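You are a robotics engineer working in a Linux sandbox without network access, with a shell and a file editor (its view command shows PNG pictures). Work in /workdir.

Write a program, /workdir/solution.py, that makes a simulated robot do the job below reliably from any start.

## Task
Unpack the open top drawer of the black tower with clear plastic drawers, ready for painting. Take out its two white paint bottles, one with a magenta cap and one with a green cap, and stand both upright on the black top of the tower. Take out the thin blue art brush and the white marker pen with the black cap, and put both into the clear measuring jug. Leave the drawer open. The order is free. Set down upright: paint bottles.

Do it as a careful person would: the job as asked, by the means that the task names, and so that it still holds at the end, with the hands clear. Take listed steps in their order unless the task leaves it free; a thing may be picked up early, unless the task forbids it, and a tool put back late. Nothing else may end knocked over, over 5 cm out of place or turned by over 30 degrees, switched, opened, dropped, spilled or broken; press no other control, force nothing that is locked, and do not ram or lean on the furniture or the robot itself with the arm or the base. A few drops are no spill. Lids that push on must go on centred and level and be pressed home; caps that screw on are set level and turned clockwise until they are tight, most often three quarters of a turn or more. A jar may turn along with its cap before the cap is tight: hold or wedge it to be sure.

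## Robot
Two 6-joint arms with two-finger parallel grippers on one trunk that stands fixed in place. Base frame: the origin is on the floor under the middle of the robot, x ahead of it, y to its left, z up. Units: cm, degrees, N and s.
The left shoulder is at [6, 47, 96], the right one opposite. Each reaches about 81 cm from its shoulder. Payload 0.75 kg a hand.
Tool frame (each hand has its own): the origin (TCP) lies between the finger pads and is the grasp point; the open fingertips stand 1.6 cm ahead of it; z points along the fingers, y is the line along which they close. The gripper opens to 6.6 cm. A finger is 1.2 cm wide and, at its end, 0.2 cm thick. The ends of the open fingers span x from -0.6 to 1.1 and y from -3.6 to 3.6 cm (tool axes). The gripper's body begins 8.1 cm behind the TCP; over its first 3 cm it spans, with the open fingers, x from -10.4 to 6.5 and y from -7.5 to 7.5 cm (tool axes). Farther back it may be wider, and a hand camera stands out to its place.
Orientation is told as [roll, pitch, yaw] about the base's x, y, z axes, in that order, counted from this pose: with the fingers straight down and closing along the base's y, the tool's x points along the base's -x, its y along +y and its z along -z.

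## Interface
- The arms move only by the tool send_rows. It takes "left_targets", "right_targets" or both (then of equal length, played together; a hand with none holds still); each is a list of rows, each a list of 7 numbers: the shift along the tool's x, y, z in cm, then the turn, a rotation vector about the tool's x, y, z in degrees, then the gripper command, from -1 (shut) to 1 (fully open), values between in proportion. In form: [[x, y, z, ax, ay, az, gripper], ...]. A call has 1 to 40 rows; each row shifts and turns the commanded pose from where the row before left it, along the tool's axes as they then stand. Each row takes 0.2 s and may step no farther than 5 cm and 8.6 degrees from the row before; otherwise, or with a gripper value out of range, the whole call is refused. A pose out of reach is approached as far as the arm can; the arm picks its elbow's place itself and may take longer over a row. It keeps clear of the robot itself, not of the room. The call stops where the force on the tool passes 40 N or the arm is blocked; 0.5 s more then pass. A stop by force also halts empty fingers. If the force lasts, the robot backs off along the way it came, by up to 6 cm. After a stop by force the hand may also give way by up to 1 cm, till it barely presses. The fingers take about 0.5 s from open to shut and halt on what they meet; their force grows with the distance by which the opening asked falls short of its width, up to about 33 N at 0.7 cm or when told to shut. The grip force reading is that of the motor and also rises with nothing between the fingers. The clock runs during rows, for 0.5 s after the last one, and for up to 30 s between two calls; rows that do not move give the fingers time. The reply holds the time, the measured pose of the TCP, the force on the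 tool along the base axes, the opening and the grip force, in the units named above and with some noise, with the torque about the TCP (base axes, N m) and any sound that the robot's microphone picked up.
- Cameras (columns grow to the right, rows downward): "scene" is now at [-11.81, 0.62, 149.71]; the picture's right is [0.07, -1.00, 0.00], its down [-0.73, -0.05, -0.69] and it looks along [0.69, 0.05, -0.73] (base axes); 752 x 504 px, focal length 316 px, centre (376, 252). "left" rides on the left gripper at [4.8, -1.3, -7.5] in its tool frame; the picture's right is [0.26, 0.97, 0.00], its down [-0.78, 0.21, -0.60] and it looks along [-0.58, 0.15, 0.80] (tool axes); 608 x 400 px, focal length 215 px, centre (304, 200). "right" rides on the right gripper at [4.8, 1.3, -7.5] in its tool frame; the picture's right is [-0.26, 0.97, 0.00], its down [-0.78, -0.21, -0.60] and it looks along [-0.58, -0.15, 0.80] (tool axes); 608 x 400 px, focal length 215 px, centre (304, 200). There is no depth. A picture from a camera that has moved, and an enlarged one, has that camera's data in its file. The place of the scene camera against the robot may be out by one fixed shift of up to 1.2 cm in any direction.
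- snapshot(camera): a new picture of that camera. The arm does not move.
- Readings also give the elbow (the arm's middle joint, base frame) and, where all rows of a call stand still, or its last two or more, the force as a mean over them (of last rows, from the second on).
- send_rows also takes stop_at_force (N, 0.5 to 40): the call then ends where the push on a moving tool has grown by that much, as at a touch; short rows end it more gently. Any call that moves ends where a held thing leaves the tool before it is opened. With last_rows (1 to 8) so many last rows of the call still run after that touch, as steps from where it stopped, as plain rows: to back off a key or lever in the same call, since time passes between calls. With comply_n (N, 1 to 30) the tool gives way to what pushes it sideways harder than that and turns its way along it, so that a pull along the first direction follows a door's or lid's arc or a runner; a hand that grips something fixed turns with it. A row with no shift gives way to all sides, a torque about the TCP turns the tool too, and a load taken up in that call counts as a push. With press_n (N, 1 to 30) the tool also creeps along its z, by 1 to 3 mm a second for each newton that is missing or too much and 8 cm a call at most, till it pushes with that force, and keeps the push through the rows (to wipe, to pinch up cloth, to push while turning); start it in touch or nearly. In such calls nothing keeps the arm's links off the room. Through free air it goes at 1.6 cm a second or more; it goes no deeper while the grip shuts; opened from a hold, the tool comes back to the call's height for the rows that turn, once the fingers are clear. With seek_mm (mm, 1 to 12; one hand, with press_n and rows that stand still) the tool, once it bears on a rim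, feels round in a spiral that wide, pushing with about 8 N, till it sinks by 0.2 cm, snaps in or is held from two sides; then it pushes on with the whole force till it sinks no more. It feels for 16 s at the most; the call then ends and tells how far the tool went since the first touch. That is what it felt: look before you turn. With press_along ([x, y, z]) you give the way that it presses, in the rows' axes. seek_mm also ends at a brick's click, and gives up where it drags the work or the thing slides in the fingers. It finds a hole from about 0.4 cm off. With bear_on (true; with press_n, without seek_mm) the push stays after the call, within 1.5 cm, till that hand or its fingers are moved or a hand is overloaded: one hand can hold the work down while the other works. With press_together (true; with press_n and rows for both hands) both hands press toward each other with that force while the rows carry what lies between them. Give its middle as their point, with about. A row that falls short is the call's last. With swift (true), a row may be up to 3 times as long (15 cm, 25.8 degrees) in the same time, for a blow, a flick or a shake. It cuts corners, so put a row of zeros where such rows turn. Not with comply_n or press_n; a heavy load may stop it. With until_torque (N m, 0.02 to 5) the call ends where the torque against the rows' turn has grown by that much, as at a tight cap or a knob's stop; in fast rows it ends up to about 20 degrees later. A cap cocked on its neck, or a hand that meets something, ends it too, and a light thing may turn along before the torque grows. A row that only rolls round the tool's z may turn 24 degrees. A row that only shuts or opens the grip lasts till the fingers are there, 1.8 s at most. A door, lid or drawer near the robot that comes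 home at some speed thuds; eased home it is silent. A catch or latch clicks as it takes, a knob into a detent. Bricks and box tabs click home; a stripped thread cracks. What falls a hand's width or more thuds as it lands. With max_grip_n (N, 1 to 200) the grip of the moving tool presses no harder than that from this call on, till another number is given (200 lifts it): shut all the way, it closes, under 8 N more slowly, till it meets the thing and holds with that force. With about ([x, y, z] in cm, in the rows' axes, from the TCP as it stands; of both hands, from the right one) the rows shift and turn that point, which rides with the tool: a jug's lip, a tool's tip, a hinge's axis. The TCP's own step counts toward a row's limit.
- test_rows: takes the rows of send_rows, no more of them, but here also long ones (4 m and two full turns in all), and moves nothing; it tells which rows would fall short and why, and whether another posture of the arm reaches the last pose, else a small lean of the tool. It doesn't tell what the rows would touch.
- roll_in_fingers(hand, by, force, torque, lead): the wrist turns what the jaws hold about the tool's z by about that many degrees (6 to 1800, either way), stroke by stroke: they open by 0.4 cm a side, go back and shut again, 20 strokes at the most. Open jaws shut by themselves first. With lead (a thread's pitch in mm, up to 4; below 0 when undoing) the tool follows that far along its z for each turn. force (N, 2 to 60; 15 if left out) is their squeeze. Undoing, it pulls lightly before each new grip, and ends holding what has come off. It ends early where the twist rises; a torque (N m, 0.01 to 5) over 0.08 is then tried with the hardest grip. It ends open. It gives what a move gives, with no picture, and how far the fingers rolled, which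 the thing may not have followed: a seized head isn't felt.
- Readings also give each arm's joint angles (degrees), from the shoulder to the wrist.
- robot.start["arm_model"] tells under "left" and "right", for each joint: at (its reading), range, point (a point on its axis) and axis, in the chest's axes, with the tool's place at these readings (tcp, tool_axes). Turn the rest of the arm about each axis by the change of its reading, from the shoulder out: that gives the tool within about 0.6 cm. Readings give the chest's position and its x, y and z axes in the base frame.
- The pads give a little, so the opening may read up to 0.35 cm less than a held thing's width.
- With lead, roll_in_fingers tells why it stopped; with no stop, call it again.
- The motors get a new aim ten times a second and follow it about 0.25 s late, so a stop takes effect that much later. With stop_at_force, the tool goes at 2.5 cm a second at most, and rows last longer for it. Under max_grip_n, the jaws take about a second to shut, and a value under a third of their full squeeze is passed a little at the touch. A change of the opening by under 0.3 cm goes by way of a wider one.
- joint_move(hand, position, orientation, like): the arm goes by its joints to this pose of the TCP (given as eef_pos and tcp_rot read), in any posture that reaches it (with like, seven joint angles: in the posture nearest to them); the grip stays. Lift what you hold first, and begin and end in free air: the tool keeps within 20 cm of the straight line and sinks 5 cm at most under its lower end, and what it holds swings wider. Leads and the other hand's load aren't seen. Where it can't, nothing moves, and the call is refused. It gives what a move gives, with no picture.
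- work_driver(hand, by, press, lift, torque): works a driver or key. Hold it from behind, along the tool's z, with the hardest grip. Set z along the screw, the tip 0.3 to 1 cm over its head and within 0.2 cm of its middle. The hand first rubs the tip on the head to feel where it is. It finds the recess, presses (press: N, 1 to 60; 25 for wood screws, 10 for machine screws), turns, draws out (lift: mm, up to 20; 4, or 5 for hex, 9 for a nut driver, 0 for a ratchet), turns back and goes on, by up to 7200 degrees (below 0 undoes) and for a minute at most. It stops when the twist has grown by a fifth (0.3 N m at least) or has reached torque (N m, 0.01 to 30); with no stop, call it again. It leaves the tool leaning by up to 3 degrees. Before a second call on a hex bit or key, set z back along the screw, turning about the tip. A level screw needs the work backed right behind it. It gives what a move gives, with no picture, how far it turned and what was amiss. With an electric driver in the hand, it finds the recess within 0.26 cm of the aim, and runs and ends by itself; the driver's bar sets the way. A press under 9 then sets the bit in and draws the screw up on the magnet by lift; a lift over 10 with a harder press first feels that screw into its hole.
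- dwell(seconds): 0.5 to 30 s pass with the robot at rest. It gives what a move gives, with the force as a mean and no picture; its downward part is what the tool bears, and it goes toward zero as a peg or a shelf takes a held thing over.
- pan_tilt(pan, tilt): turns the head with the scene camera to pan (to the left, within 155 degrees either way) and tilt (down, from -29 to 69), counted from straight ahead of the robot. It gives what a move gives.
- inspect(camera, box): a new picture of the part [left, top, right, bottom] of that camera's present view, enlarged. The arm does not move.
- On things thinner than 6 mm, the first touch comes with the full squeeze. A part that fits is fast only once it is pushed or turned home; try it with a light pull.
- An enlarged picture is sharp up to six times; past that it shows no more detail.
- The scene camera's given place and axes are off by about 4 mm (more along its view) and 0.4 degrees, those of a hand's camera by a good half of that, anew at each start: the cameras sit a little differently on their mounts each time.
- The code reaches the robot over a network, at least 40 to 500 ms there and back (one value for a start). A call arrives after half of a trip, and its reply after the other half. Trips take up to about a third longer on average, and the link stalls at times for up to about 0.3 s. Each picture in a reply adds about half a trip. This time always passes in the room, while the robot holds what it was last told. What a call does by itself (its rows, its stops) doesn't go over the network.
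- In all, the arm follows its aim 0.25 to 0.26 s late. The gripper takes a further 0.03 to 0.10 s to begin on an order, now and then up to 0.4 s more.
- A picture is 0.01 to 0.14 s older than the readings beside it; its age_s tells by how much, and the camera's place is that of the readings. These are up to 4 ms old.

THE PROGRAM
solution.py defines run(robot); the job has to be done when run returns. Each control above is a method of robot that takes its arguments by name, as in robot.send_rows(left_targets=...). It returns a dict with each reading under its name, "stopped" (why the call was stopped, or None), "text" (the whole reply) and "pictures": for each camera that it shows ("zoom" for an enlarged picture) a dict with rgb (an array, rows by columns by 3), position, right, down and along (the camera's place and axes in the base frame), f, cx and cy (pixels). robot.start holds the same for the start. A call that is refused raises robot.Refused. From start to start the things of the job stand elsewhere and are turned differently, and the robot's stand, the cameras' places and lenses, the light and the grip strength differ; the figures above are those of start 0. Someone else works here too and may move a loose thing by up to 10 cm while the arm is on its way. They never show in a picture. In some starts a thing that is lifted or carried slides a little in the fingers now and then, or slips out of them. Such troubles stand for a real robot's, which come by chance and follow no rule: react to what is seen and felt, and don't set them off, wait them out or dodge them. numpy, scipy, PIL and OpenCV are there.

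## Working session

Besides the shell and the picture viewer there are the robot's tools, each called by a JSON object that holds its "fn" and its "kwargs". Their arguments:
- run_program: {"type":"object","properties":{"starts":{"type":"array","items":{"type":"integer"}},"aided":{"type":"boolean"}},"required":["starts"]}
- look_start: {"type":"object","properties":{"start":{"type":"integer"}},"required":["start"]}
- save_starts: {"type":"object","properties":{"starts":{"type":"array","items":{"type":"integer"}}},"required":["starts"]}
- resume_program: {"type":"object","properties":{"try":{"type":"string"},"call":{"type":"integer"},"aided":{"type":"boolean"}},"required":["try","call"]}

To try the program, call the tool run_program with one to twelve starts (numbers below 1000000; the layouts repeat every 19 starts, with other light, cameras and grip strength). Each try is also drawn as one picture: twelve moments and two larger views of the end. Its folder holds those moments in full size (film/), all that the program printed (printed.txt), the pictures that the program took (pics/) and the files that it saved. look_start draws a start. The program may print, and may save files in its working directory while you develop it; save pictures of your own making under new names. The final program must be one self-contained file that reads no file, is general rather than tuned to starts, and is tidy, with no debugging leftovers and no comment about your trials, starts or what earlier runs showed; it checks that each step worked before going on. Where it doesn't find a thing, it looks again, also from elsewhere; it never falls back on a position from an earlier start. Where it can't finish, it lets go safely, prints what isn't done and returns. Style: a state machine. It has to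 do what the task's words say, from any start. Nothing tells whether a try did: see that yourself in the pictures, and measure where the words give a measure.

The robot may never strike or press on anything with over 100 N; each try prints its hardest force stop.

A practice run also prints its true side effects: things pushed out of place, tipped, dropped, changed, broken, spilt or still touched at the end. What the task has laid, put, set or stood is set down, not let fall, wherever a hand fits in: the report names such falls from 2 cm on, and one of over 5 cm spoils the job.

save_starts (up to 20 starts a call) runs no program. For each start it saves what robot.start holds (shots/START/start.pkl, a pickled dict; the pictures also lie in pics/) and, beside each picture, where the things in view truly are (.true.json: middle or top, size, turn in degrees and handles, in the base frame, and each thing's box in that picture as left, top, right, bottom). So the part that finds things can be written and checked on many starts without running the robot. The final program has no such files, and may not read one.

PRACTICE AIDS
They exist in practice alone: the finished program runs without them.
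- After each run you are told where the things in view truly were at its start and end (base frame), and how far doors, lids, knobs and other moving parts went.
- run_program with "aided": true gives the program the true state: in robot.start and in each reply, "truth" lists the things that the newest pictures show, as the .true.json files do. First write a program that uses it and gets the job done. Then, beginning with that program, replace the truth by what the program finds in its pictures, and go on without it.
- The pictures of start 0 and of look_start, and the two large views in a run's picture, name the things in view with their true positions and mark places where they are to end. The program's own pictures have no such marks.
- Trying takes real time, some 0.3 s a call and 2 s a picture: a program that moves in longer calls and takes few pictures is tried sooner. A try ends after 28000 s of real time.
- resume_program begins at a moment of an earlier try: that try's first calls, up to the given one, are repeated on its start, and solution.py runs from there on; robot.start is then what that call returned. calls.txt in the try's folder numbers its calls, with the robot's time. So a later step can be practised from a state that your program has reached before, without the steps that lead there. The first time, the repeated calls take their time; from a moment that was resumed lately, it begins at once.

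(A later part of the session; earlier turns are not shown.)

```bash
cd /workdir; cat src/a_base.py src/b_plan.py
```

```text
"""Unpack the open top drawer of the tower: bottles onto its top, marker and brush into the jug.

Lengths are in cm and angles in degrees. Places are given in the tower's frame: its origin is on
the floor under the middle of the top, x points the way the drawer opens, and z points up.
"""
from dataclasses import dataclass, replace

import cv2
import numpy as np
from scipy.sparse import csr_matrix
from scipy.sparse.csgraph import dijkstra
from scipy.spatial import cKDTree
from scipy.spatial.transform import Rotation

X, Y, Z = 0, 1, 2
UP = np.array([0.0, 0.0, 1.0])
RNG = np.random.default_rng(0)

# ---------------------------------------------------------------- shapes of the things

TOP_Z, TOP_UNDER, TOP_HALF = 88.0, 86.9, 19.5
FLOOR_Z, RIM_Z, DRAWER_HALF, DRAWER_LENGTH, OPEN_FRONT = 66.5, 86.6, 18.0, 37.4, 47.2
JUG_FOOT, JUG_RIM, JUG_HEIGHT, JUG_FLOOR, JUG_HANDLE = 5.0, 5.95, 14.5, 0.6, 9.5


@dataclass(frozen=True)
class Kind:
    """A round thing; s runs along its axis from the foot, or from the plain end."""
    name: str
    bottle: bool
    length: float
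    rest: float         # height of the axis when it lies
    hull: tuple         # capsules (s0, s1, radius) that enclose it
    grip: tuple         # places to hold it, counted from the end that goes down
    angles: range       # between its axis and the fingers
    width: tuple        # openings of the fingers that mean it is held


BOTTLE_HULL = ((1.6, 9.9, 2.75), (12.5, 14.1, 1.85))
MAGENTA = Kind("magenta paint bottle", True, 15.2, 2.6, BOTTLE_HULL, (14.3,), range(15, 96, 8), (1.8, 3.8))
GREEN = replace(MAGENTA, name="green paint bottle")
MARKER = Kind("marker pen", False, 12.9, 0.95, ((0.6, 12.3, 1.0),), (11.4,), range(37, 80, 6), (1.1, 2.6))
BRUSH = Kind("art brush", False, 22.5, 0.45, ((0.3, 22.2, 0.45),), (13.0, 15.5), range(46, 95, 8), (0.2, 1.2))
KINDS = (MAGENTA, GREEN, MARKER, BRUSH)


@dataclass
class Thing:
    kind: Kind
    foot: np.ndarray
    axis: np.ndarray

    def at(self, s):
        return self.foot + np.multiply.outer(s, self.axis)

    def middle(self):
        return self.at(self.kind.length / 2)

    def moved(self, pose):
        return Thing(self.kind, apply(pose, self.foot), pose[:3, :3] @ self.axis)

    def away_from(self, other):
        ends = [0, self.kind.length]
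        return norm(self.at(ends) - other.at(ends)).max()


# ---------------------------------------------------------------- poses (4 x 4, singly or stacked)

def norm(v):
    return np.linalg.norm(v, axis=-1)


def unit(v):
    return v / np.maximum(norm(v), 1e-9)[..., None]


def vec(*parts):
    return np.stack(np.broadcast_arrays(*parts), -1).astype(float)


def polar(length, degrees, z=0.0):
    return vec(length * np.cos(np.radians(degrees)), length * np.sin(np.radians(degrees)), z)


def shift(v):
    v = np.asarray(v, float)
    pose = np.tile(np.eye(4), v.shape[:-1] + (1, 1))
    pose[..., :3, 3] = v
    return pose


def turn(axis, degrees):
    a = np.radians(degrees)
    pose = np.tile(np.eye(4), np.shape(a) + (1, 1))
    i, j = (axis + 1) % 3, (axis + 2) % 3
    pose[..., i, i] = pose[..., j, j] = np.cos(a)
    pose[..., j, i], pose[..., i, j] = np.sin(a), -np.sin(a)
    return pose


def twist(x):
    """The pose of a shift x[:3] and a rotation vector x[3:]."""
    x = np.array(x, float)
    pose = shift(x[..., :3])
    pose[..., :3, :3] = Rotation.from_rotvec(x[..., 3:], degrees=True).as_matrix()
    return pose


def untwist(pose):
    return np.concatenate([pose[..., :3, 3], Rotation.from_matrix(pose[..., :3, :3]).as_rotvec(degrees=True)], -1)


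def frame(origin, z, y):
    """The pose at origin with this z axis, and its y axis as near to y as can be."""
    x = unit(np.cross(y, z))
    pose = shift(origin + 0 * x)
    pose[..., :3, 0], pose[..., :3, 1], pose[..., :3, 2] = x, np.cross(z, x), z
    return pose


def apply(pose, points):
    if np.ndim(points) == 1:
        return pose[..., :3, :3] @ points + pose[..., :3, 3]
    return points @ np.swapaxes(pose[..., :3, :3], -1, -2) + pose[..., None, :3, 3]


def inv(pose):
    back = pose.copy()
    back[..., :3, :3] = np.swapaxes(pose[..., :3, :3], -1, -2)
    back[..., :3, 3] = -(back[..., :3, :3] @ pose[..., :3, 3:])[..., 0]
    return back


# ---------------------------------------------------------------- the arm

JOINT_LOW = np.array([-170, -100, 6, -168, 12, -168])
JOINT_HIGH = np.array([170, 66, 172, 168, 120, 168])
UPPER_ARM, FOREARM, HAND_LENGTH, REACH, OPENING = np.array([5.955, 0, 30]), 30.0, 20.0, 59.6, 6.6


class Arm:
    """Kinematics of one arm, in the tower's frame, with the errors that the hand camera has shown.

    errors: shift and turn of the tower, offsets of the joints, shift and turn of the tool.
    """
    SPREAD = np.repeat([0.8, 0.4, 0.5, 1.5, 0.3, 2.0], 3)

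    def __init__(self, hand, base):
        self.hand, self.base = hand, base
        self.shoulder = shift([6, 47 if hand == "left" else -47, 96])
        self.signs = np.array([-1, 1, 1, -1, 1, -1]) if hand == "left" else np.ones(6)
        self.errors, self.doubt = np.zeros(18), np.diag(self.SPREAD ** 2)

    def joints(self, reading):
        return np.array(reading[self.hand + "_joint angles"])[[0, 1, 3, 4, 5, 6]] * self.signs

    def chain(self, q):
        """Elbow and tool in the robot's base frame, as the motors would read them."""
        q = np.moveaxis(q, -1, 0)
        elbow = self.shoulder @ turn(Z, q[0]) @ turn(Y, q[1]) @ shift(UPPER_ARM) @ turn(Y, q[2] - 90)
        wrist = elbow @ shift([FOREARM, 0, 0]) @ turn(X, q[3]) @ turn(Y, q[4]) @ turn(X, q[5])
        return elbow, wrist @ (turn(Y, 90) @ shift([0, 0, HAND_LENGTH]))

    def placed(self, errors):
        return shift(TOP_Z * UP) @ twist(errors[:6]) @ shift(-TOP_Z * UP) @ self.base

    def links(self, q, errors=None):
        """Elbow and tool where they truly are."""
        errors = self.errors if errors is None else errors
        elbow, tool = self.chain(q + errors[6:12])
        base = self.placed(errors)
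        return base @ elbow, base @ tool @ twist(errors[12:])

    def tool(self, q):
        return self.links(q)[1]

    def solve(self, tool):
        """Joint readings that bring the tool there, elbow up; NaN where there are none."""
        end = inv(self.placed(self.errors) @ self.shoulder) @ tool @ inv(twist(self.errors[12:]))
        wrist = end[..., :3, 3] - HAND_LENGTH * end[..., :3, 2]
        far, upper = np.clip(norm(wrist), 1, 60.5), norm(UPPER_ARM)
        waist = np.degrees(np.arctan2(wrist[..., 1], wrist[..., 0]))
        rise = np.arctan2(wrist[..., 2], norm(wrist[..., :2]))
        lift = np.degrees(rise + np.arccos((upper ** 2 + far ** 2 - FOREARM ** 2) / (2 * upper * far)))
        dip = np.degrees(np.arccos((FOREARM ** 2 + far ** 2 - upper ** 2) / (2 * FOREARM * far)) - rise)
        shoulder = np.degrees(np.arctan2(UPPER_ARM[2], UPPER_ARM[0])) - lift
        m = turn(Y, -dip) @ turn(Z, -waist) @ end @ turn(Y, -90)
        q = vec(waist, shoulder, dip - shoulder + 90, np.degrees(np.arctan2(m[..., 1, 0], -m[..., 2, 0])),
                np.degrees(np.arccos(np.clip(m[..., 0, 0], -1, 1))),
                np.degrees(np.arctan2(m[..., 0, 1], m[..., 0, 2]))) - self.errors[6:12]
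        ok = (norm(wrist) < REACH) & (q > JOINT_LOW).all(-1) & (q < JOINT_HIGH).all(-1)
        return np.where(ok[..., None], q, np.nan)


# Balls (x, y, z, radius) that fill the hand, in the tool's frame; a finger's y counts from its pad.
FINGER = np.array([[0.2, 0.15, 1.3, 0.35]] + [[0.15 + side * x, r, z, r] for side in (-1, 1) for x, z, r in
                  ((0.5, 0, 0.5), (0.8, -1.7, 0.85), (1.1, -3.5, 1.2), (1.4, -5.3, 1.3))])
PALM = np.array([[x, y, -8.5, 1.6] for x in (-0.5, 0.9) for y in (-6.2, -3.3, 0, 3.3, 6.2)]
                + [[4.9, 0, -8.6, 2.3]] + [[x, 0, -11.6, 2.8] for x in (-4, -6.8, -9.2)]
                + [[0, 0, z, 3.5] for z in (-11.5, -14.5, -17.5, -20)])
FOREARM_BALLS = np.array([[x, 0, 0, r] for x, r in ((27, 3.8), (24, 3.8), (21, 3.8), (17, 3), (13, 3), (8, 3.5))])


def finger_balls(gap):
    balls = np.tile(FINGER, np.shape(gap) + (2, 1))
    balls[..., 1] = (balls[..., 1] + np.asarray(gap)[..., None] / 2) * np.repeat([-1, 1], len(FINGER))
    return balls


def thing_balls(kind, foot, axis):
    s, r = np.array([(s, r) for a, b, r in kind.hull for s in np.linspace(a, b, int((b - a) / 1.6) + 2)]).T
    centres = foot[..., None, :] + s[:, None] * axis[..., None, :]
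    return np.concatenate([centres, np.broadcast_to(r[:, None], centres.shape[:-1] + (1,))], -1)


# ---------------------------------------------------------------- what is in the way

def box_distance(points, low, high):
    low, high = np.array(low, np.float32), np.array(high, np.float32)
    d = [np.maximum(low[i] - points[..., i], points[..., i] - high[i]) for i in range(len(low))]
    return np.sqrt(sum(np.maximum(x, 0) ** 2 for x in d)) + np.minimum(np.maximum.reduce(d), 0)


def line_distance(points, a, b):
    a, d = np.asarray(a, np.float32), np.subtract(b, a, dtype=np.float32)
    p = [points[..., i] - a[i] for i in range(len(a))]
    t = np.clip(sum(x * y for x, y in zip(p, d)) / (d @ d), 0, 1)
    return np.sqrt(sum((x - t * y) ** 2 for x, y in zip(p, d)))


class World:
    """The tower, the robot's own stand, the jug and the things as they were last seen."""

    def __init__(self, arm, front):
        self.arm, self.front = arm, front
        self.things, self.jug, self.handles = {}, None, ()

    def in_drawer(self, points):
        return box_distance(points, (self.front - DRAWER_LENGTH, -DRAWER_HALF), (self.front, DRAWER_HALF))

    def on_top(self, points):
        return box_distance(points, (-TOP_HALF, -TOP_HALF), (TOP_HALF, TOP_HALF))

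    def distance(self, points, without=None):
        points = points.astype(np.float32)
        height = points[..., 2]
        d = [height - FLOOR_Z,
             np.hypot(self.in_drawer(points), np.maximum(height - RIM_Z, 0)) - 0.2,
             box_distance(points, (-TOP_HALF, -TOP_HALF, TOP_UNDER), (TOP_HALF, TOP_HALF, TOP_Z)),
             box_distance(points, (self.front, -9, 80), (self.front + 3, 9, RIM_Z)),
             box_distance(points, (-99, -99, 0), (24, -32, 199)), points[..., 0] + TOP_HALF,
             box_distance(apply(inv(self.arm.base).astype(np.float32), points), (-40, -61, 0), (19, 61, 84))]
        if self.jug is not None:
            section = vec(np.hypot(points[..., 0] - self.jug[0], points[..., 1] - self.jug[1]), height - TOP_Z)
            d.append(line_distance(section, (JUG_FOOT, 0), (JUG_RIM, JUG_HEIGHT)) - 0.2)
            for way in self.handles:
                bar = self.jug + polar(JUG_HANDLE - 0.3, way, 12.5)
                d.append(line_distance(points, bar, bar - 9 * UP) - 1.2)
                d.append(line_distance(points, bar, self.jug + polar(JUG_RIM + 1, way, 12.5)) - 1.1)
                d.append(line_distance(points, self.jug + polar(-5.6, way, 13), self.jug + polar(-6.6, way, 14)) - 0.6)
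        d += [self.thing_distance(points, t) + (0 if t.kind.bottle else 0.7)
              for t in self.things.values() if t.kind is not without]
        return np.minimum.reduce(d)

    @staticmethod
    def thing_distance(points, thing):
        return np.minimum.reduce([line_distance(points, thing.at(a), thing.at(b)) - r for a, b, r in thing.kind.hull])

    def clearance(self, q, gap, load=None, without=None, ground=None):
        """The least distance of arm, hand and load from all else; fingers and load may touch the ground."""
        elbow, tool = self.arm.links(q)
        parts = [(elbow, FOREARM_BALLS, False), (tool, PALM, False), (tool, finger_balls(gap), True)]
        if load is not None:
            parts.append((tool, load, True))
        centres, radii = [], []
        for pose, balls, may_touch in parts:
            points = apply(pose, balls[..., :3])
            if may_touch and ground is not None:
                points[..., 2] = np.maximum(points[..., 2], ground + balls[..., 3] + 3)
            centres.append(points)
            radii.append(np.broadcast_to(balls[..., 3], points.shape[:-1]))
        return (self.distance(np.concatenate(centres, -2), without) - np.concatenate(radii, -1)).min(-1)


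def risk(clearance):
    return 12 * np.exp(-np.maximum(clearance, -3) / 0.7)


# ---------------------------------------------------------------- ways through the free space

JOINT_LEVER = np.array([0.9, 0.8, 0.6, 0.22, 0.35, 0.2])      # cm of motion for a degree


def between(a, b, step=1.0):
    return np.linspace(a, b, int(norm((b - a) * JOINT_LEVER) / step) + 2)


def even(path, count):
    way = np.r_[0, np.cumsum(norm(np.diff(path, axis=0) * JOINT_LEVER) + 1e-6)]
    return np.stack([np.interp(np.linspace(0, way[-1], count), way, joint) for joint in path.T], 1)


def plan_path(world, start, goal, gap, held=None, size=900):
    """Joint readings from start to goal that keep clear of everything, or None."""
    arm = world.arm
    load = None if held is None else thing_balls(held.kind, held.foot, held.axis)

    def clearance(q):
        return world.clearance(q, gap, load, held and held.kind)

    def toll(q):
        cost = 1 + 4 * risk(clearance(q)) + 3 * np.maximum(14 - q[..., 4], 0)
        if held is not None:
            tool = arm.tool(q)
            middle = apply(tool, held.middle())
            beside = np.minimum(world.in_drawer(middle), np.maximum(world.on_top(middle), middle[..., 0] - 22))
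            cost += 0.4 * np.clip(beside + 6, 0, 12) + 0.1 * np.maximum(middle[..., 2] - 98, 0)
            if held.kind.bottle:
                cost += 25 * (1 - tool[..., 2, :3] @ held.axis)
        return cost

    def cost(paths):
        tolls = toll(paths)
        return (norm(np.diff(paths, axis=-2) * JOINT_LEVER) * (tolls[..., 1:] + tolls[..., :-1]) / 2).sum(-1)

    n = 5 * size
    base = start + np.clip(RNG.uniform(-0.6, 1.6, (n, 1)), 0, 1) * (goal - start)
    noise = (RNG.normal(size=(n, 6)) * [6, 6, 8, 16, 16, 16] + [2, 0, 16, 0, 0, 0]) * RNG.uniform(0.05, 1.2, (n, 1))
    nodes = arm.solve(shift(noise[:, :3]) @ arm.tool(base) @ twist(noise * [0, 0, 0, 1, 1, 1]))
    nodes = nodes[np.isfinite(nodes[:, 0])]
    nodes = np.vstack([start, goal, nodes[clearance(nodes) > 0.5][:size]])
    tolls = np.minimum(toll(nodes), 25)
    length, j = cKDTree(nodes * JOINT_LEVER).query(nodes * JOINT_LEVER, min(len(nodes), 22))
    pairs = {tuple(sorted(p)) for p in zip(np.repeat(np.arange(len(nodes)), j.shape[1] - 1), j[:, 1:].ravel())}
    i, j = np.array(sorted(pairs | {(0, 1)})).T
    weight = norm((nodes[i] - nodes[j]) * JOINT_LEVER) * (tolls[i] + tolls[j]) / 2 + 1e-3
    index, tested = {pair: k for k, pair in enumerate(zip(i, j))}, np.zeros(len(i), bool)
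    for _ in range(400):
        before = dijkstra(csr_matrix((weight, (i, j)), (len(nodes),) * 2), False, 1, True)[1]
        route = [0]
        while route[-1] != 1:
            route.append(before[route[-1]])
        edges = [k for k in (index[tuple(sorted(p))] for p in zip(route, route[1:])) if not tested[k]]
        if not edges:
            break
        edges = np.array(edges)
        count = int(norm((nodes[i[edges]] - nodes[j[edges]]) * JOINT_LEVER).max() / 1.5) + 3
        weight[edges] = cost(np.linspace(nodes[i[edges]], nodes[j[edges]], count, axis=1)) + 1e-3
        tested[edges] = True

    count = int(np.clip(norm(np.diff(nodes[route], axis=0) * JOINT_LEVER).sum() / 1.8, 6, 70))
    path, t = even(nodes[route], count), np.linspace(0, 1, count)
    for _ in range(45):
        middle, width = RNG.uniform(0, 1), RNG.uniform(0.12, 0.5)
        first, last = np.searchsorted(t, [max(middle - width, 0), min(middle + width, 1)])
        piece = path[first:last + 1]
        if len(piece) > 2:
            bump = np.sin(np.linspace(0, np.pi, len(piece)))[:, None]
            straight = np.linspace(piece[0], piece[-1], len(piece))
            options = piece + bump * RNG.normal(size=(16, 1, 6)) / JOINT_LEVER * RNG.uniform(0.1, 1.2, (16, 1, 1))
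            options[:3] = piece + np.reshape([0, 0.25, 0.7], (3, 1, 1)) * (straight - piece)
            options[3:, 1:-1] = np.clip(options[3:, 1:-1], JOINT_LOW, JOINT_HIGH)
            path[first:last + 1] = options[cost(options).argmin()]
            path = even(path, count)
    least = min(0.5, clearance(np.array([start, goal])).min() - 0.3)
    return path if clearance(even(path, 3 * count)).min() > least else None


# ---------------------------------------------------------------- where to take hold and to let go

def ground_under(thing):
    return TOP_Z if thing.middle()[2] > RIM_Z else FLOOR_Z


def backed(tool, distance):
    """The tool drawn back, partly along its own axis and partly upward."""
    return shift(np.asarray(distance)[..., None] * unit(0.5 * UP - tool[..., :3, 2])) @ tool


def rate(world, tools, gap, load=None, without=None, ground=None):
    """The risk of each row of poses (infinite where one is out of reach)."""
    q = world.arm.solve(tools)
    ok = np.isfinite(q).all((1, 2)) & (np.abs(np.diff(q, axis=1)).max((1, 2), initial=0) < 50)
    cost = np.full(len(tools), np.inf)
    if ok.any():
        gap = np.broadcast_to(gap, len(tools))[ok, None]
        load = load if load is None or load.ndim == 2 else load[ok, None]
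        slack = np.minimum(q[ok] - JOINT_LOW, JOINT_HIGH - q[ok]).min((1, 2))
        cost[ok] = risk(world.clearance(q[ok], gap, load, without, ground).min(1)) + 1.5 * np.exp(-slack / 4)
    return cost


def evolve(cost_of, low, high, size, rounds=7):
    """For each row of limits, the cheapest parameters that random trials find, and their cost."""
    low, high = (x[:, None].astype(float) for x in np.broadcast_arrays(np.atleast_2d(low), high))
    trials = RNG.uniform(low, high, (len(low), size, low.shape[2]))
    points, costs, rows = trials[:, :0], np.zeros((len(low), 0)), np.arange(len(low))[:, None]
    for k in range(rounds):
        points = np.hstack([points, trials])
        costs = np.hstack([costs, cost_of(trials.reshape(-1, low.shape[2])).reshape(len(low), -1)])
        best = np.argsort(costs, 1)[:, :max(2, size // 25 >> k)]
        points, costs = points[rows, best], costs[rows, best]
        trials = points[:, RNG.integers(best.shape[1], size=size // 4)]
        trials = np.clip(trials + RNG.normal(size=trials.shape) * (high - low) * 0.13 * 0.72 ** k, low, high)
    return points[:, 0], costs[:, 0]


class Choice:
    """Grasps of a thing and places to let go of it, as functions of rows of parameters.

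    A grasp: side of the camera, place along the thing, angle to its axis, end that goes down,
    turn about its axis, room between the fingers.
    A put: two for the place, heading of the hand, two for the lean, height over the floor of the jug.
    """
    BACK = np.array([0, 3.0, 6.5])
    PUT_LOW, PUT_HIGH = np.array([-1, -1, -70, -1, -1, 0]), np.array([1, 1, 70, 1, 1, 3])

    def __init__(self, world, kind, spots):
        self.world, self.kind, self.spots = world, kind, spots

    def grasps(self, thing, p):
        kind, upright = self.kind, thing.axis[2] > 0.7
        other_end = (p[:, 3] > 0.5) & (not kind.bottle)
        along = np.where(other_end[:, None], -thing.axis, thing.axis)
        centre = thing.at(np.where(other_end, kind.length - p[:, 1], p[:, 1]))
        spin = p[:, 4] * (180 if upright else 28)
        tool = frame(centre, -along, (0, 1, 0) if upright else np.cross(along, UP)) @ turn(Z, spin)
        tool = tool @ turn(Y, p[:, 2]) @ turn(Z, 180 * p[:, 0])
        gap = np.minimum(2 * (1.55 if kind.bottle else kind.rest) + p[:, 5], OPENING)
        cost = 2.5 * np.exp(-(p[:, 5] - 1) / 0.6)
        if not upright:
            tips = apply(tool, np.array([[x, 0, 1.6] for x in (-0.2, 0.5)]))[..., 2].min(1)
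            sunk = np.maximum(ground_under(thing) + 0.1 - tips, 0) / np.maximum(-tool[:, 2, 2], 0.3)
            tool = tool @ shift(vec(0, 0, -sunk))
            cost += (spin / 14) ** 2 + np.where(tool[:, 2, 2] > -0.55, np.inf, 0) + 0.5 * other_end * (kind is BRUSH)
        return tool, gap, cost

    def grasp_cost(self, thing, p, motion=None):
        """With motion, for the thing as it will lie in the drawer after that."""
        tool, gap, cost = self.grasps(thing, p)
        cost += risk((self.world.thing_distance(apply(tool, PALM[:, :3]), thing) - PALM[:, 3]).min(1))
        tool, ground = (tool, ground_under(thing)) if motion is None else (motion @ tool, FLOOR_Z)
        poses = np.concatenate([shift(3 * UP) @ tool[:, None], backed(tool[:, None], self.BACK)], 1)
        return cost + rate(self.world, poses, gap, None, self.kind, ground)

    def puts(self, foot, axis, p):
        """The thing's foot and axis are given in the tool's frame."""
        world, kind = self.world, self.kind
        if kind.bottle:
            place, along = vec(16 * p[:, 0], 16 * p[:, 1], TOP_Z), UP
            cost = self.spots(place)
        else:
            other_end = (norm(foot) < kind.length / 2)[..., None]
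            foot, axis = np.where(other_end, foot + kind.length * axis, foot), np.where(other_end, -axis, axis)
            place = world.jug + vec(3.3 * p[:, 0], 3.3 * p[:, 1], JUG_FLOOR + 0.4 + p[:, 5])
            along = unit(vec(0.6 * p[:, 3], 0.6 * p[:, 4], 1))
            cost = 0.7 * p[:, 5] + 0.5 * p[:, 5] ** 2
        outward = unit((place - apply(world.arm.base, world.arm.shoulder[:3, 3])) * [1, 1, 0])
        return frame(place, along, outward) @ turn(Z, p[:, 2]) @ inv(frame(foot, axis, UP)), cost

    def put_cost(self, foot, axis, p):
        tool, cost = self.puts(foot, axis, p)
        load, gap = thing_balls(self.kind, foot, axis), self.kind.width[1]
        cost += rate(self.world, shift(vec(0, 0, [0, 3.5])) @ tool[:, None], gap - 0.6, load, self.kind, TOP_Z)
        return cost + rate(self.world, backed(tool[:, None], self.BACK[::2]), gap + 1, None, self.kind, TOP_Z)

    def best_put(self, held):
        p, cost = evolve(lambda p: self.put_cost(held.foot, held.axis, p), self.PUT_LOW, self.PUT_HIGH, 1600, 9)
        return p[0], cost[0]

    def ways(self):
        """Limits of the parameters for each way to hold the thing."""
        ways = [(side, s, angle) for side in (0, 1) for s in self.kind.grip for angle in self.kind.angles]
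        return [np.hstack([ways, np.tile(x, (len(ways), 1))]) for x in ((0, -1, 1.2), (1, 1, 3.4))]

    def later_costs(self, thing, p):
        """The cost of the best put that each of these grasps allows."""
        back = inv(self.grasps(thing, p)[0])
        foot, axis = apply(back, thing.foot), back[:, :3, :3] @ thing.axis

        def put_cost(trials):
            each = len(trials) // len(p)
            return self.put_cost(np.repeat(foot, each, 0), np.repeat(axis, each, 0), trials)

        return evolve(put_cost, np.tile(self.PUT_LOW, (len(p), 1)), self.PUT_HIGH, 240)[1]

    def best_grasp(self, thing):
        """Parameters of the grasp that serves best for both taking and putting, and its cost."""
        p, cost = evolve(lambda p: self.grasp_cost(thing, p), *self.ways(), 120, 6)
        good = np.argsort(cost)[:14]
        p, cost = p[good], cost[good] + self.later_costs(thing, p[good])
        return p[cost.argmin()], cost.min()

    def best_detour(self, thing):
        """A first grasp, the motion that lays the thing where a good grasp can follow, and the whole cost."""
        limits = [[(side, s, angle, *x) for side in (0, 1)]
                  for s, angle, x in ((2, 50, (0, -1, 1.2)), (self.kind.length - 2, 90, (1, 1, 3.4)))]
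        first, cost = evolve(lambda p: self.grasp_cost(thing, p), *limits, 1200)
        first, cost = first[cost.argmin()], cost.min()
        tool, gap, _ = (x[0] for x in self.grasps(thing, first[None]))
        held, (low, high) = thing.moved(inv(tool)), self.ways()
        later = self.later_costs(thing, (low + high) / 2)
        good = np.argsort(later)[:5]

        def motion(p):
            return shift(vec(p[:, 6], p[:, 7], FLOOR_Z + self.kind.rest)) @ turn(Z, p[:, 8]) @ shift(-thing.middle())

        def second_cost(p):
            laid, load = (motion(p) @ tool)[:, None], thing_balls(self.kind, held.foot, held.axis)
            return (self.grasp_cost(thing, p, motion(p)) + np.abs(p[:, 8]) / 90
                    + rate(self.world, laid, gap, load, self.kind, FLOOR_Z)
                    + rate(self.world, backed(laid, self.BACK), gap, None, self.kind, FLOOR_Z))

        low, high = (np.hstack([a[good], np.tile(b, (5, 1))]) for a, b in ((low, (20, -13, -150)), (high, (42, 13, 150))))
        p, rest = evolve(second_cost, low, high, 900)
        best = (rest + later[good]).argmin()
        return first, motion(p)[best], cost + rest[best] + later[good][best]


def best_outlook(world, mount, lens, points, start, used):
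    """Joint readings from which the hand camera sees these points, away from the places already used."""
    arm, middle = world.arm, points.mean(0)

    def tools(p):
        way = unit(middle - p[:, :3])
        return frame(p[:, :3], way, (0, 1, 0)) @ turn(Z, p[:, 3]) @ turn(X, -p[:, 4]) @ inv(mount)

    def cost_of(p):
        eye, tool = p[:, None, :3], tools(p)
        seen = lens.sample(lens.open, lens.project(apply(inv(tool), points))) > 0
        passing = eye + (points - eye) * ((TOP_Z - eye[..., 2:]) / (points[:, 2:] - eye[..., 2:]))
        seen &= (points[:, 2] >= TOP_Z) | (world.on_top(passing) > 0)
        cost = 30 * (1 - seen.mean(1)) + 0.06 * norm(p[:, :3] - middle) + rate(world, tool[:, None], OPENING)
        cost += 0.012 * np.nan_to_num(norm((arm.solve(tool) - start) * JOINT_LEVER))
        return cost + sum(8 * np.exp(-(norm(p[:, :3] - place) / 13) ** 2) for place in used)

    p = evolve(cost_of, (15, -25, 100, -180, 10), (65, 40, 135, 180, 30), 3000)[0]
    return arm.solve(tools(p)[0])
```

```bash
cd /workdir; cat src/c_view.py src/d_find.py
```

```text
# ---------------------------------------------------------------- pictures, and the tower in them

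def camera_pose(picture):
    pose = shift(picture["position"])
    u, _, vt = np.linalg.svd(np.transpose([picture["right"], picture["down"], picture["along"]]))
    pose[:3, :3] = u @ vt
    return pose


class View:
    """A picture and the pose of its camera."""

    def __init__(self, picture, pose):
        self.picture, self.pose = picture, pose
        self.rgb = np.ascontiguousarray(picture["rgb"], np.uint8)
        self.f, self.centre = picture["f"], np.array([picture["cx"], picture["cy"]]) - 0.5
        self.open, self.ends = np.ones(self.rgb.shape[:2], np.uint8), None
        self.log = np.log(cv2.GaussianBlur(self.rgb.astype(np.float32), (0, 0), 0.7) + 12)

    @property
    def eye(self):
        return self.pose[:3, 3]

    def project(self, points):
        pose = self.pose.astype(points.dtype)
        local = (points - pose[:3, 3]) @ pose[:3, :3]
        return local[..., :2] / np.maximum(local[..., 2:], 0.01) * self.f + self.centre.astype(points.dtype)

    def rays(self, pixels):
        """In the camera's own frame."""
        return unit(vec(*np.moveaxis((pixels - self.centre) / self.f, -1, 0), 1))

    def sample(self, image, pixels):
        flat = np.clip(pixels.reshape(-1, 2), -9, 9999).astype(np.float32)
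        grid = np.resize(flat, (len(flat) // 1024 + 1, 1024, 2))
        values = cv2.remap(image, grid, None, cv2.INTER_LINEAR, borderValue=0)
        return values.reshape(-1, *image.shape[2:])[:len(flat)].reshape(pixels.shape[:-1] + image.shape[2:])

    def hide(self, balls):
        """Mark what lies behind the hull of these balls as not seen."""
        ring = polar(1, np.arange(0, 360, 30)) @ self.pose[:3, :3].T
        points = (balls[:, None, :3] + balls[:, None, 3:] * ring).reshape(-1, 3)
        points = points[(points - self.eye) @ self.pose[:3, 2] > 0.2]
        if len(points) > 2:
            cv2.fillConvexPoly(self.open, cv2.convexHull(self.project(points).astype(np.int32)), 0)

    def hide_fingers(self, tool, gap):
        for side in (-1, 1):
            balls = np.vstack([FINGER, [2.1, 1.7, -5.9, 1.2], [1.2, 2.4, -7.4, 1.3]])
            self.hide(np.c_[apply(tool, (balls[:, :3] + [0, gap / 2, 0]) * [1, side, 1]), balls[:, 3]])

    def hide_arm(self, elbow, tool, gap):
        self.hide_fingers(tool, gap)
        for pose, balls in ((tool, PALM[:10]), (tool, PALM[10:14]), (tool, PALM[14:]), (elbow, FOREARM_BALLS)):
            self.hide(np.c_[apply(pose, balls[:, :3]), balls[:, 3]])

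    def segments(self):
        """End points of the straight edges in the picture."""
        if self.ends is None:
            self.ends = self.find_segments()
        return self.ends[self.sample(self.open, self.ends.mean(1)) > 0]

    def find_segments(self):
        lab = cv2.cvtColor(cv2.GaussianBlur(self.rgb, (0, 0), 0.7).astype(np.float32) / 255, cv2.COLOR_RGB2Lab)
        finder = cv2.createLineSegmentDetector(cv2.LSD_REFINE_STD, 0.8, 0.6, 1.2)
        found = [finder.detect(np.clip(c, 0, 255).astype(np.uint8))[0] for c in (lab[..., 0] * 3, lab[..., 2] * 5 + 90)]
        ends = np.concatenate([np.zeros((0, 2, 2))] + [x.reshape(-1, 2, 2) for x in found if x is not None])
        return ends[norm(ends[:, 0] - ends[:, 1]) > 14]


def tower_edges(eye, front):
    """The straight edges of the tower that show from eye."""
    h, w, edges = TOP_HALF, DRAWER_HALF, []
    for way in (0, 90, 180, 270):
        out, side = polar(h, way), polar(h, way + 90)
        near = eye @ out > h * h
        for z in [TOP_UNDER] * int(near) + [TOP_Z] * int(near == (eye[2] < TOP_Z)):
            edges.append((out - side + z * UP, out + side + z * UP))
    for z in (RIM_Z, FLOOR_Z - 0.3):
        edges += [((front, -w, z), (front, w, z))] + [((h, y, z), (front, y, z)) for y in (-w, w)]
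    edges += [((front, y, FLOOR_Z), (front, y, RIM_Z)) for y in (-w, w)]
    edges += [((h - 0.3, y, 2), (h - 0.3, y, 65)) for y in (-w, w)]
    edges += [((h - 0.3, -w, z), (h - 0.3, w, z)) for z in (64.9, 43.0, 21.2)]
    return np.array(edges, float)


def fit_edges(view, ends, front, doubt, tries=5):
    """The twist of the camera that best lays the tower's edges on the segments with these ends.

    Returns a score, the twist, and what the picture tells about it (an information matrix).
    """
    edges, rays = tower_edges(view.eye, front), view.rays(ends)
    corners = apply(inv(view.pose), edges)
    a, b = unit(corners[:, 0]), unit(corners[:, 1])
    normal = unit(np.cross(a, b))
    far = norm(np.cross(corners[:, 0], unit(corners[:, 1] - corners[:, 0])))
    gate = 3 * np.sqrt(np.trace(doubt[3:, 3:]) / 3 + np.trace(doubt[:3, :3]) / 3 * (57.3 / far) ** 2) + 0.8
    slack, middle = np.radians(np.minimum(gate, 12)), rays.mean(1)
    i, j = np.nonzero((np.abs(rays @ normal.T).max(1) < slack)
                      & (middle @ np.cross(normal, a).T > -slack / 2) & (middle @ np.cross(b, normal).T > -slack / 2)
                      & (np.abs(unit(np.cross(rays[:, 0], rays[:, 1])) @ normal.T) > np.cos(slack + 0.08)))
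    if not len(i):
        return 0.0, np.zeros(6), np.zeros((6, 6))
    length, member = norm(rays[i, 0] - rays[i, 1]) * view.f / 25, np.eye(len(edges))[j]
    fine = np.hypot(40 / view.f, 57.3 * 0.16 / far[j])

    def misses(x):
        c = apply(inv(twist(x)), corners)
        return np.degrees(np.einsum("kij,kj->ki", rays[i], unit(np.cross(c[:, 0], c[:, 1]))[j]))

    def support(miss, width):
        return np.exp(-(np.abs(miss).max(-1) / width) ** 2 / 2) * length

    start, prior = misses(np.zeros(6)), np.linalg.inv(doubt)
    slope = np.stack([misses(step) - start for step in 0.01 * np.eye(6)], -1) / 0.01
    guesses = RNG.multivariate_normal(np.zeros(6), 1.5 * doubt, 1000 * tries)
    guesses[0] = 0
    near = support(start + (guesses @ slope.reshape(-1, 6).T).reshape(len(guesses), -1, 2), 2.5 * fine)
    merit = np.sqrt(near @ member).sum(1) - 0.25 * ((guesses @ prior) * guesses).sum(1)
    fits = []
    for x in guesses[np.argsort(-merit)[:3 * tries:2]]:
        for width in (3, 2.4, 1.8, 1.4, 1.1, 1, 1):
            miss = misses(x)
            weight = support(miss, width * fine)
            total = weight @ member
            weight = weight / (1 + total[j]) / (width * fine) ** 2
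            info = np.einsum("k,kia,kib->ab", weight, slope, slope)
            x = x - np.linalg.solve(info + prior, np.einsum("k,kia,ki->a", weight, slope, miss) + prior @ x)
        fits.append((np.sqrt(total).sum() - 0.25 * x @ prior @ x, x, info))
    return max(fits, key=lambda fit: fit[0])


def find_tower(picture):
    """A score, and the pose of the robot's base in the tower's frame as this scene picture shows it."""
    camera = camera_pose(picture)
    view = View(picture, camera)
    x, y = np.mgrid[-50:51, -50:51]

    def line(across, at, along, low, high):
        return np.maximum(1 - np.abs(across - at), 0) * ((along >= low) & (along <= high)) / (high - low)

    h, w = TOP_HALF, DRAWER_HALF
    kernels = (line(x, h, y, -h, h) - line(x, -h, y, -h, h), line(y, h, x, -h, h) - line(y, -h, x, -h, h),
               0.5 * line(x, OPEN_FRONT, y, -w, w), 0.5 * sum(line(y, k * w, x, h, OPEN_FRONT) for k in (-1, 1)))
    grid, peaks = vec(*np.mgrid[-120:121, -120:121], TOP_Z - 0.7), []
    for yaw in range(0, 90, 2):
        pose = shift([60, 0, 0]) @ turn(Z, yaw)
        light = view.sample(view.log.mean(2), view.project(apply(pose, grid)))
        light[light < 2.4] = np.nan
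        for quarter in range(4):
            slopes = np.nan_to_num(np.gradient(np.rot90(light, -quarter)))
            maps = [np.clip(s / 0.1, -1, 1) for s in slopes] + [np.minimum(np.abs(s) / 0.03, 1) for s in slopes]
            merit = sum(cv2.filter2D(m, -1, k, borderType=cv2.BORDER_CONSTANT) for m, k in zip(maps, kernels))
            place = grid[np.unravel_index(merit.argmax(), merit.shape)] * [1, 1, 0]
            peaks.append((merit.max(), pose @ turn(Z, 90 * quarter) @ shift(place)))
    ends, fits = view.segments(), []
    for _, tower in sorted(peaks, key=lambda peak: -peak[0])[:10]:
        view.pose = inv(tower) @ camera
        score, x, _ = fit_edges(view, ends, OPEN_FRONT, view_doubt(view, [1.2, 1.2, 0.6, 0.5, 0.5, 2]), 2)
        fits.append((score, view.pose @ twist(x) @ inv(camera)))
    return max(fits, key=lambda fit: fit[0])


def view_doubt(view, spread):
    """The doubt in the camera's twist, when the tower may be shifted and turned by so much."""
    middle = inv(view.pose) @ shift(TOP_Z * UP)
    slope = untwist(middle @ twist(0.01 * np.diag(spread)) @ inv(middle)) / 0.01
    return slope.T @ slope


def calibrate(arm, view, q, mount, front):
    """Learn the arm's errors from a picture of its hand camera."""
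    view.pose = arm.tool(q) @ mount
    slope = np.array([untwist(inv(view.pose) @ arm.links(q, arm.errors + step)[1] @ mount)
                      for step in 0.01 * np.eye(18)]).T / 0.01
    doubt = slope @ arm.doubt @ slope.T
    score, x, info = fit_edges(view, view.segments(), front, doubt)
    gain = arm.doubt @ slope.T @ np.linalg.inv(doubt)
    arm.errors = arm.errors + gain @ x
    arm.doubt = arm.doubt - gain @ (doubt - np.linalg.inv(np.linalg.inv(doubt) + info)) @ gain.T
    view.pose = arm.tool(q) @ mount
    return score, x


def find_front(view, front):
    """How far the drawer stands out, if the view shows it better than the last figure."""
    ends = view.segments()
    fronts = front + np.r_[0, -3:3.1:0.5]
    scores = [fit_edges(view, ends, x, 1e-4 * np.eye(6), 1)[0] for x in fronts]
    return fronts[np.argmax(scores)] if max(scores) > scores[0] + 1 else front


# ---------------------------------------------------------------- the things in the pictures

def ramp(x, full):
    return np.clip(x / full, 0, 1)


def light(c):
    return c.mean(-1)


def magenta(c):
    return np.maximum(np.minimum(c[..., 0] - c[..., 1], 1.5 * (c[..., 2] - c[..., 1])), 0)


def green(c):
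    return np.maximum(c[..., 1] - c[..., 0] - 1.5 * np.maximum(c[..., 2] - c[..., 1], 0) - 0.1, 0)


def blue(c):
    return c[..., 2] - 0.6 * c[..., 0] - 0.4 * c[..., 1]


def grey(c):
    return 1 - ramp(np.abs(c[..., 0] - c[..., 2]) + np.abs(c[..., 0] - c[..., 1]) - 0.25, 0.3)


# How well the colours (log RGB) just inside and just outside an outline fit a part of a thing.
def differs(inside, outside):
    return ramp(norm(inside - outside) - 0.03, 0.3)


def is_lighter(inside, outside):
    step = light(inside) - light(outside)
    return np.maximum(ramp(step, 0.3), 0.6 * ramp(-step, 0.15)) * grey(inside)


def is_white(inside, outside):
    return differs(inside, outside) * grey(inside) * (1 - ramp(light(outside) - light(inside) - 0.2, 0.4))


def is_black(inside, outside):
    return ramp(light(outside) - light(inside) - 0.03, 0.45) * grey(inside)


def is_blue(inside, outside):
    step = 0.7 * (light(outside) - light(inside)) + blue(inside) - blue(outside)
    return ramp(step, 0.55) * ramp(blue(inside) - 0.02, 0.15)


def is_not_blue(inside, outside):
    return differs(inside, outside) * (1 - ramp(blue(inside) - 0.1, 0.2))


def is_tinted(tint):
    return lambda inside, outside: ramp(tint(inside) - tint(outside), 0.6) ** 0.7


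# Pairs of points (inside, outside), each as (along the axis, sideways, over the end's edge).
def sides(places, radii, inward, outward):
    return [[(s, k * max(r - inward, 0), 0), (s, k * (r + outward), 0)]
            for s, r in np.broadcast(places, radii) for k in (-1, 1)]


def end(s, way, radius, step, angles=(0,)):
    return [[(s + k * way * step, *polar(way * (radius + k * step), 90 + a)[:2]) for k in (-1, 1)] for a in angles]


def bottle_outline(tint):
    return ((is_tinted(tint), 0.5, sides((13.7, 14.3, 14.9), 1.55, 0.3, 0.3) + end(15.2, 1, 1.5, 0.25, (-50, 0, 50))),
            (is_white, 0.3, sides((6, 7.4, 8.8, 10.2), 2.6, 0.3, 0.3)),
            (differs, 0.2, sides((1, 2.6, 4.2), 2.6, 0.3, 0.3) + end(0.1, -1, 2.5, 0.3, (-45, 0, 45))))


BRUSH_PLACES = np.arange(1, 16, 1.45)
OUTLINES = {
    MAGENTA: bottle_outline(magenta),
    GREEN: bottle_outline(green),
    MARKER: ((is_black, 0.5, sides((9.7, 10.6, 11.5, 12.3), 0.98, 0.3, 0.35) + 2 * end(12.9, 1, 0.9, 0.3)),
             (is_white, 0.35, sides((0.6, 1.8, 3, 6.9, 8), 0.9, 0.28, 0.28) + 2 * end(0, -1, 0.85, 0.3)),
             (is_black, 0.15, [[(s, 0, 0), (t, 0, 0)] for s, t in ((10, 7.6), (11, 1), (11.8, 2.6))])),
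    BRUSH: ((is_blue, 0.7, sides(BRUSH_PLACES, np.interp(BRUSH_PLACES, (0, 11), (0.17, 0.42)), 0.3, 0.3)
             + [[(15.6, 0, 0), (17.2, 0, 0)], [(0.8, 0, 0), (-0.8, 0, 0)]]),
            (is_not_blue, 0.3, sides((17.2, 18.4, 19.9, 20.9), 0.3, 0.3, 0.3))),
}
JUG_PLACES = np.arange(1, 14, 1.5)
JUG_OUTLINE = ((is_lighter, 0.5, sides(JUG_PLACES, np.interp(JUG_PLACES, (0, JUG_HEIGHT), (JUG_FOOT, JUG_RIM)), 0.22, 0.25)),
               (is_lighter, 0.4, end(0, -1, JUG_FOOT, 0.2, range(-75, 76, 15))),
               (differs, 0.1, end(JUG_HEIGHT, 1, JUG_RIM, 0.2, range(-75, 76, 15))))
HANDLE_OUTLINE = ((is_lighter, 1.0, sides(np.arange(3.6, 12.5, 0.8), 0.8, 0.25, 0.3)),)


def likeness(outline, view, foot, axis, hidden=0.25):
    """From 0 to 1, how well the view shows a thing with this outline at each of these places."""
    pairs = np.concatenate([part[2] for part in outline])
    ray = unit(foot + pairs[:, 0, 0].mean() * axis - view.eye)
    side = unit(np.cross(axis, ray))
    over = np.cross(side, axis) * -np.sign((ray * axis).sum(-1, keepdims=True))
    axes = np.stack(np.broadcast_arrays(axis, side, over), 1).astype(np.float32)
    pixels = view.project(foot[:, None].astype(np.float32) + pairs.reshape(-1, 3).astype(np.float32) @ axes)
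    colours = view.sample(view.log, pixels).reshape(len(foot), -1, 2, 3)
    seen = view.sample(view.open, pixels).reshape(len(foot), -1, 2).all(-1) & (colours[..., 0] > 2.48).all(-1)
    score, first = 1.0, 0
    for look, weight, part in outline:
        some, first = slice(first, first + len(part)), first + len(part)
        fit = np.where(seen[:, some], look(colours[:, some, 0], colours[:, some, 1]), hidden)
        score = score * (fit.mean(1) + 0.01) ** weight
    return score


def search(outline, views, place_of, seeds, steps, hidden=0.25, pull=0.0):
    """The best (score, foot, axis) near the seeds, which place_of turns into feet and axes."""
    def score_of(p):
        scores = np.array([likeness(outline, view, *place_of(p), hidden) for view in views])
        return 0.6 * scores.max(0) + 0.4 * scores.mean(0) - pull * ((p / steps) ** 2).sum(1)

    if not len(seeds):
        return 0.0, None, None
    points, scores = seeds, np.concatenate([score_of(p) for p in np.array_split(seeds, len(seeds) // 4000 + 1)])
    for k in range(7):
        best = np.argsort(-scores)[:max(40 >> k, 5)]
        trials = points[RNG.choice(best, 400)] + RNG.normal(size=(400, len(steps))) * steps * 0.72 ** k
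        points, scores = np.vstack([points[best], trials]), np.r_[scores[best], score_of(trials)]
    near = (scores >= scores.max() - 0.015) & (np.abs(points - points[scores.argmax()]) < 3 * steps).all(1)
    foot, axis = place_of(points[near].mean(0)[None])
    return scores.max(), foot[0], np.broadcast_to(axis, (1, 3))[0]


def find_upright(outline, views, ground, allowed):
    grid = vec(*np.mgrid[-20:50:0.4, -20:20:0.4]).reshape(-1, 2)
    return search(outline, views, lambda p: (vec(*p.T, ground), UP), grid[allowed(grid)], np.array([0.3, 0.3]))


def find_lying(kind, views, ground, allowed):
    """Seeds are laid along each straight edge in the pictures."""
    height, seeds = ground + kind.rest, []
    for view in views:
        rays = view.rays(view.segments()) @ view.pose[:3, :3].T
        rays = rays[((height - view.eye[2]) * rays[..., 2] > 0).all(1)]
        ends = view.eye[:2] + rays[..., :2] * (height - view.eye[2]) / rays[..., 2:]
        for a, b in ends[allowed(ends.mean(1))]:
            yaw, side, s = (x.ravel() for x in np.meshgrid(
                np.degrees(np.arctan2(*(b - a)[::-1])) + [0, 180], [-1, 0, 1], np.arange(-0.4, 0.41, 0.08)))
            middle = np.r_[(a + b) / 2, 0] + polar(s * kind.length, yaw) + polar(side * kind.rest, yaw + 90)
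            seeds.append(vec(middle[:, 0], middle[:, 1], yaw))
    seeds = np.concatenate(seeds + [np.zeros((0, 3))])

    def place_of(p):
        return vec(p[:, 0], p[:, 1], height) - polar(kind.length / 2, p[:, 2]), polar(1, p[:, 2])

    return search(OUTLINES[kind], views, place_of, seeds[allowed(seeds[:, :2])], np.array([0.35, 0.35, 2.5]))


def find_near(thing, views):
    """The thing, shifted and turned a little on its ground."""
    def place_of(p):
        axis = turn(Z, p[:, 2])[:, :3, :3] @ thing.axis
        return thing.middle() + p * [1, 1, 0] - thing.kind.length / 2 * axis, axis

    steps = np.array([0.35, 0.35, 2.0])
    return search(OUTLINES[thing.kind], views, place_of, 2 * steps * RNG.normal(size=(1500, 3)), steps, 0.55, 0.002)


def find_held(held, tool, views):
    """The held thing, slid and turned between the pads."""
    def place_of(p):
        pose = tool @ twist(p)
        return apply(pose, held.foot), pose[:, :3, :3] @ held.axis

    steps = np.array([0.4, 0.12, 0.4, 1.0, 3.5, 1.0])
    seeds = 2.5 * steps * RNG.normal(size=(4000, 6)) * RNG.uniform(0, 1, (4000, 1))
    return search(OUTLINES[held.kind], views, place_of, seeds, steps, 0.55, 0.002)


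def find_in_jug(kind, views, jug):
    """A stick that stands on the jug's floor and leans on its wall or rim, either end down."""
    def place_of(p):
        low = polar(np.minimum(np.abs(p[:, 0]), JUG_FOOT - 0.7), p[:, 1], JUG_FLOOR + p[:, 3])
        high = polar(JUG_RIM - 0.9, p[:, 2], 0)
        high[:, 2] = np.minimum(low[:, 2] + np.sqrt(kind.length ** 2 - norm((high - low)[:, :2]) ** 2), JUG_HEIGHT)
        axis, other_end = unit(high - low), p[:, 4:] > 0
        return jug + np.where(other_end, low + kind.length * axis, low), np.where(other_end, -axis, axis)

    seeds = RNG.uniform((1, 0, 0, 0, -1), (5, 360, 360, 1, 1), (8000, 5))
    return search(OUTLINES[kind], views, place_of, seeds, np.array([0.5, 7, 7, 0.3, 0.01]))


def find_jug(views):
    """Score, foot, and the ways in which the handle may point."""
    score, foot, _ = find_upright(JUG_OUTLINE, views, TOP_Z, lambda p: np.abs(p).max(-1) < TOP_HALF - 3)
    ways = np.arange(0, 360, 2)
    fit = np.mean([likeness(HANDLE_OUTLINE, view, foot + polar(JUG_HANDLE, ways), UP) for view in views], 0)
    fit, least, handles = fit.copy(), fit.max() - 0.08, []
    while fit.max() > least and len(handles) < 3:
        handles.append(ways[fit.argmax()])
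        fit[np.abs((ways - handles[-1] + 180) % 360 - 180) < 20] = -1
    return score, foot, handles


def bare_top(views):
    """On a grid of 0.5 cm, the distance from whatever is not seen to be the bare black top."""
    grid = vec(*np.mgrid[-19:19.1:0.5, -19:19.1:0.5], TOP_Z)
    bare = np.zeros(grid.shape[:2], bool)
    for view in views:
        pixels = view.project(grid)
        shade, seen = light(view.sample(view.log, pixels)), view.sample(view.open, pixels) > 0
        if seen.mean() > 0.2:
            bare |= seen & (shade < np.percentile(shade[seen], 25) + 0.35)
    bare = cv2.morphologyEx(bare.astype(np.uint8), cv2.MORPH_CLOSE, np.ones((5, 5), np.uint8))
    return 0.5 * cv2.distanceTransform(bare, cv2.DIST_L2, 5)
```

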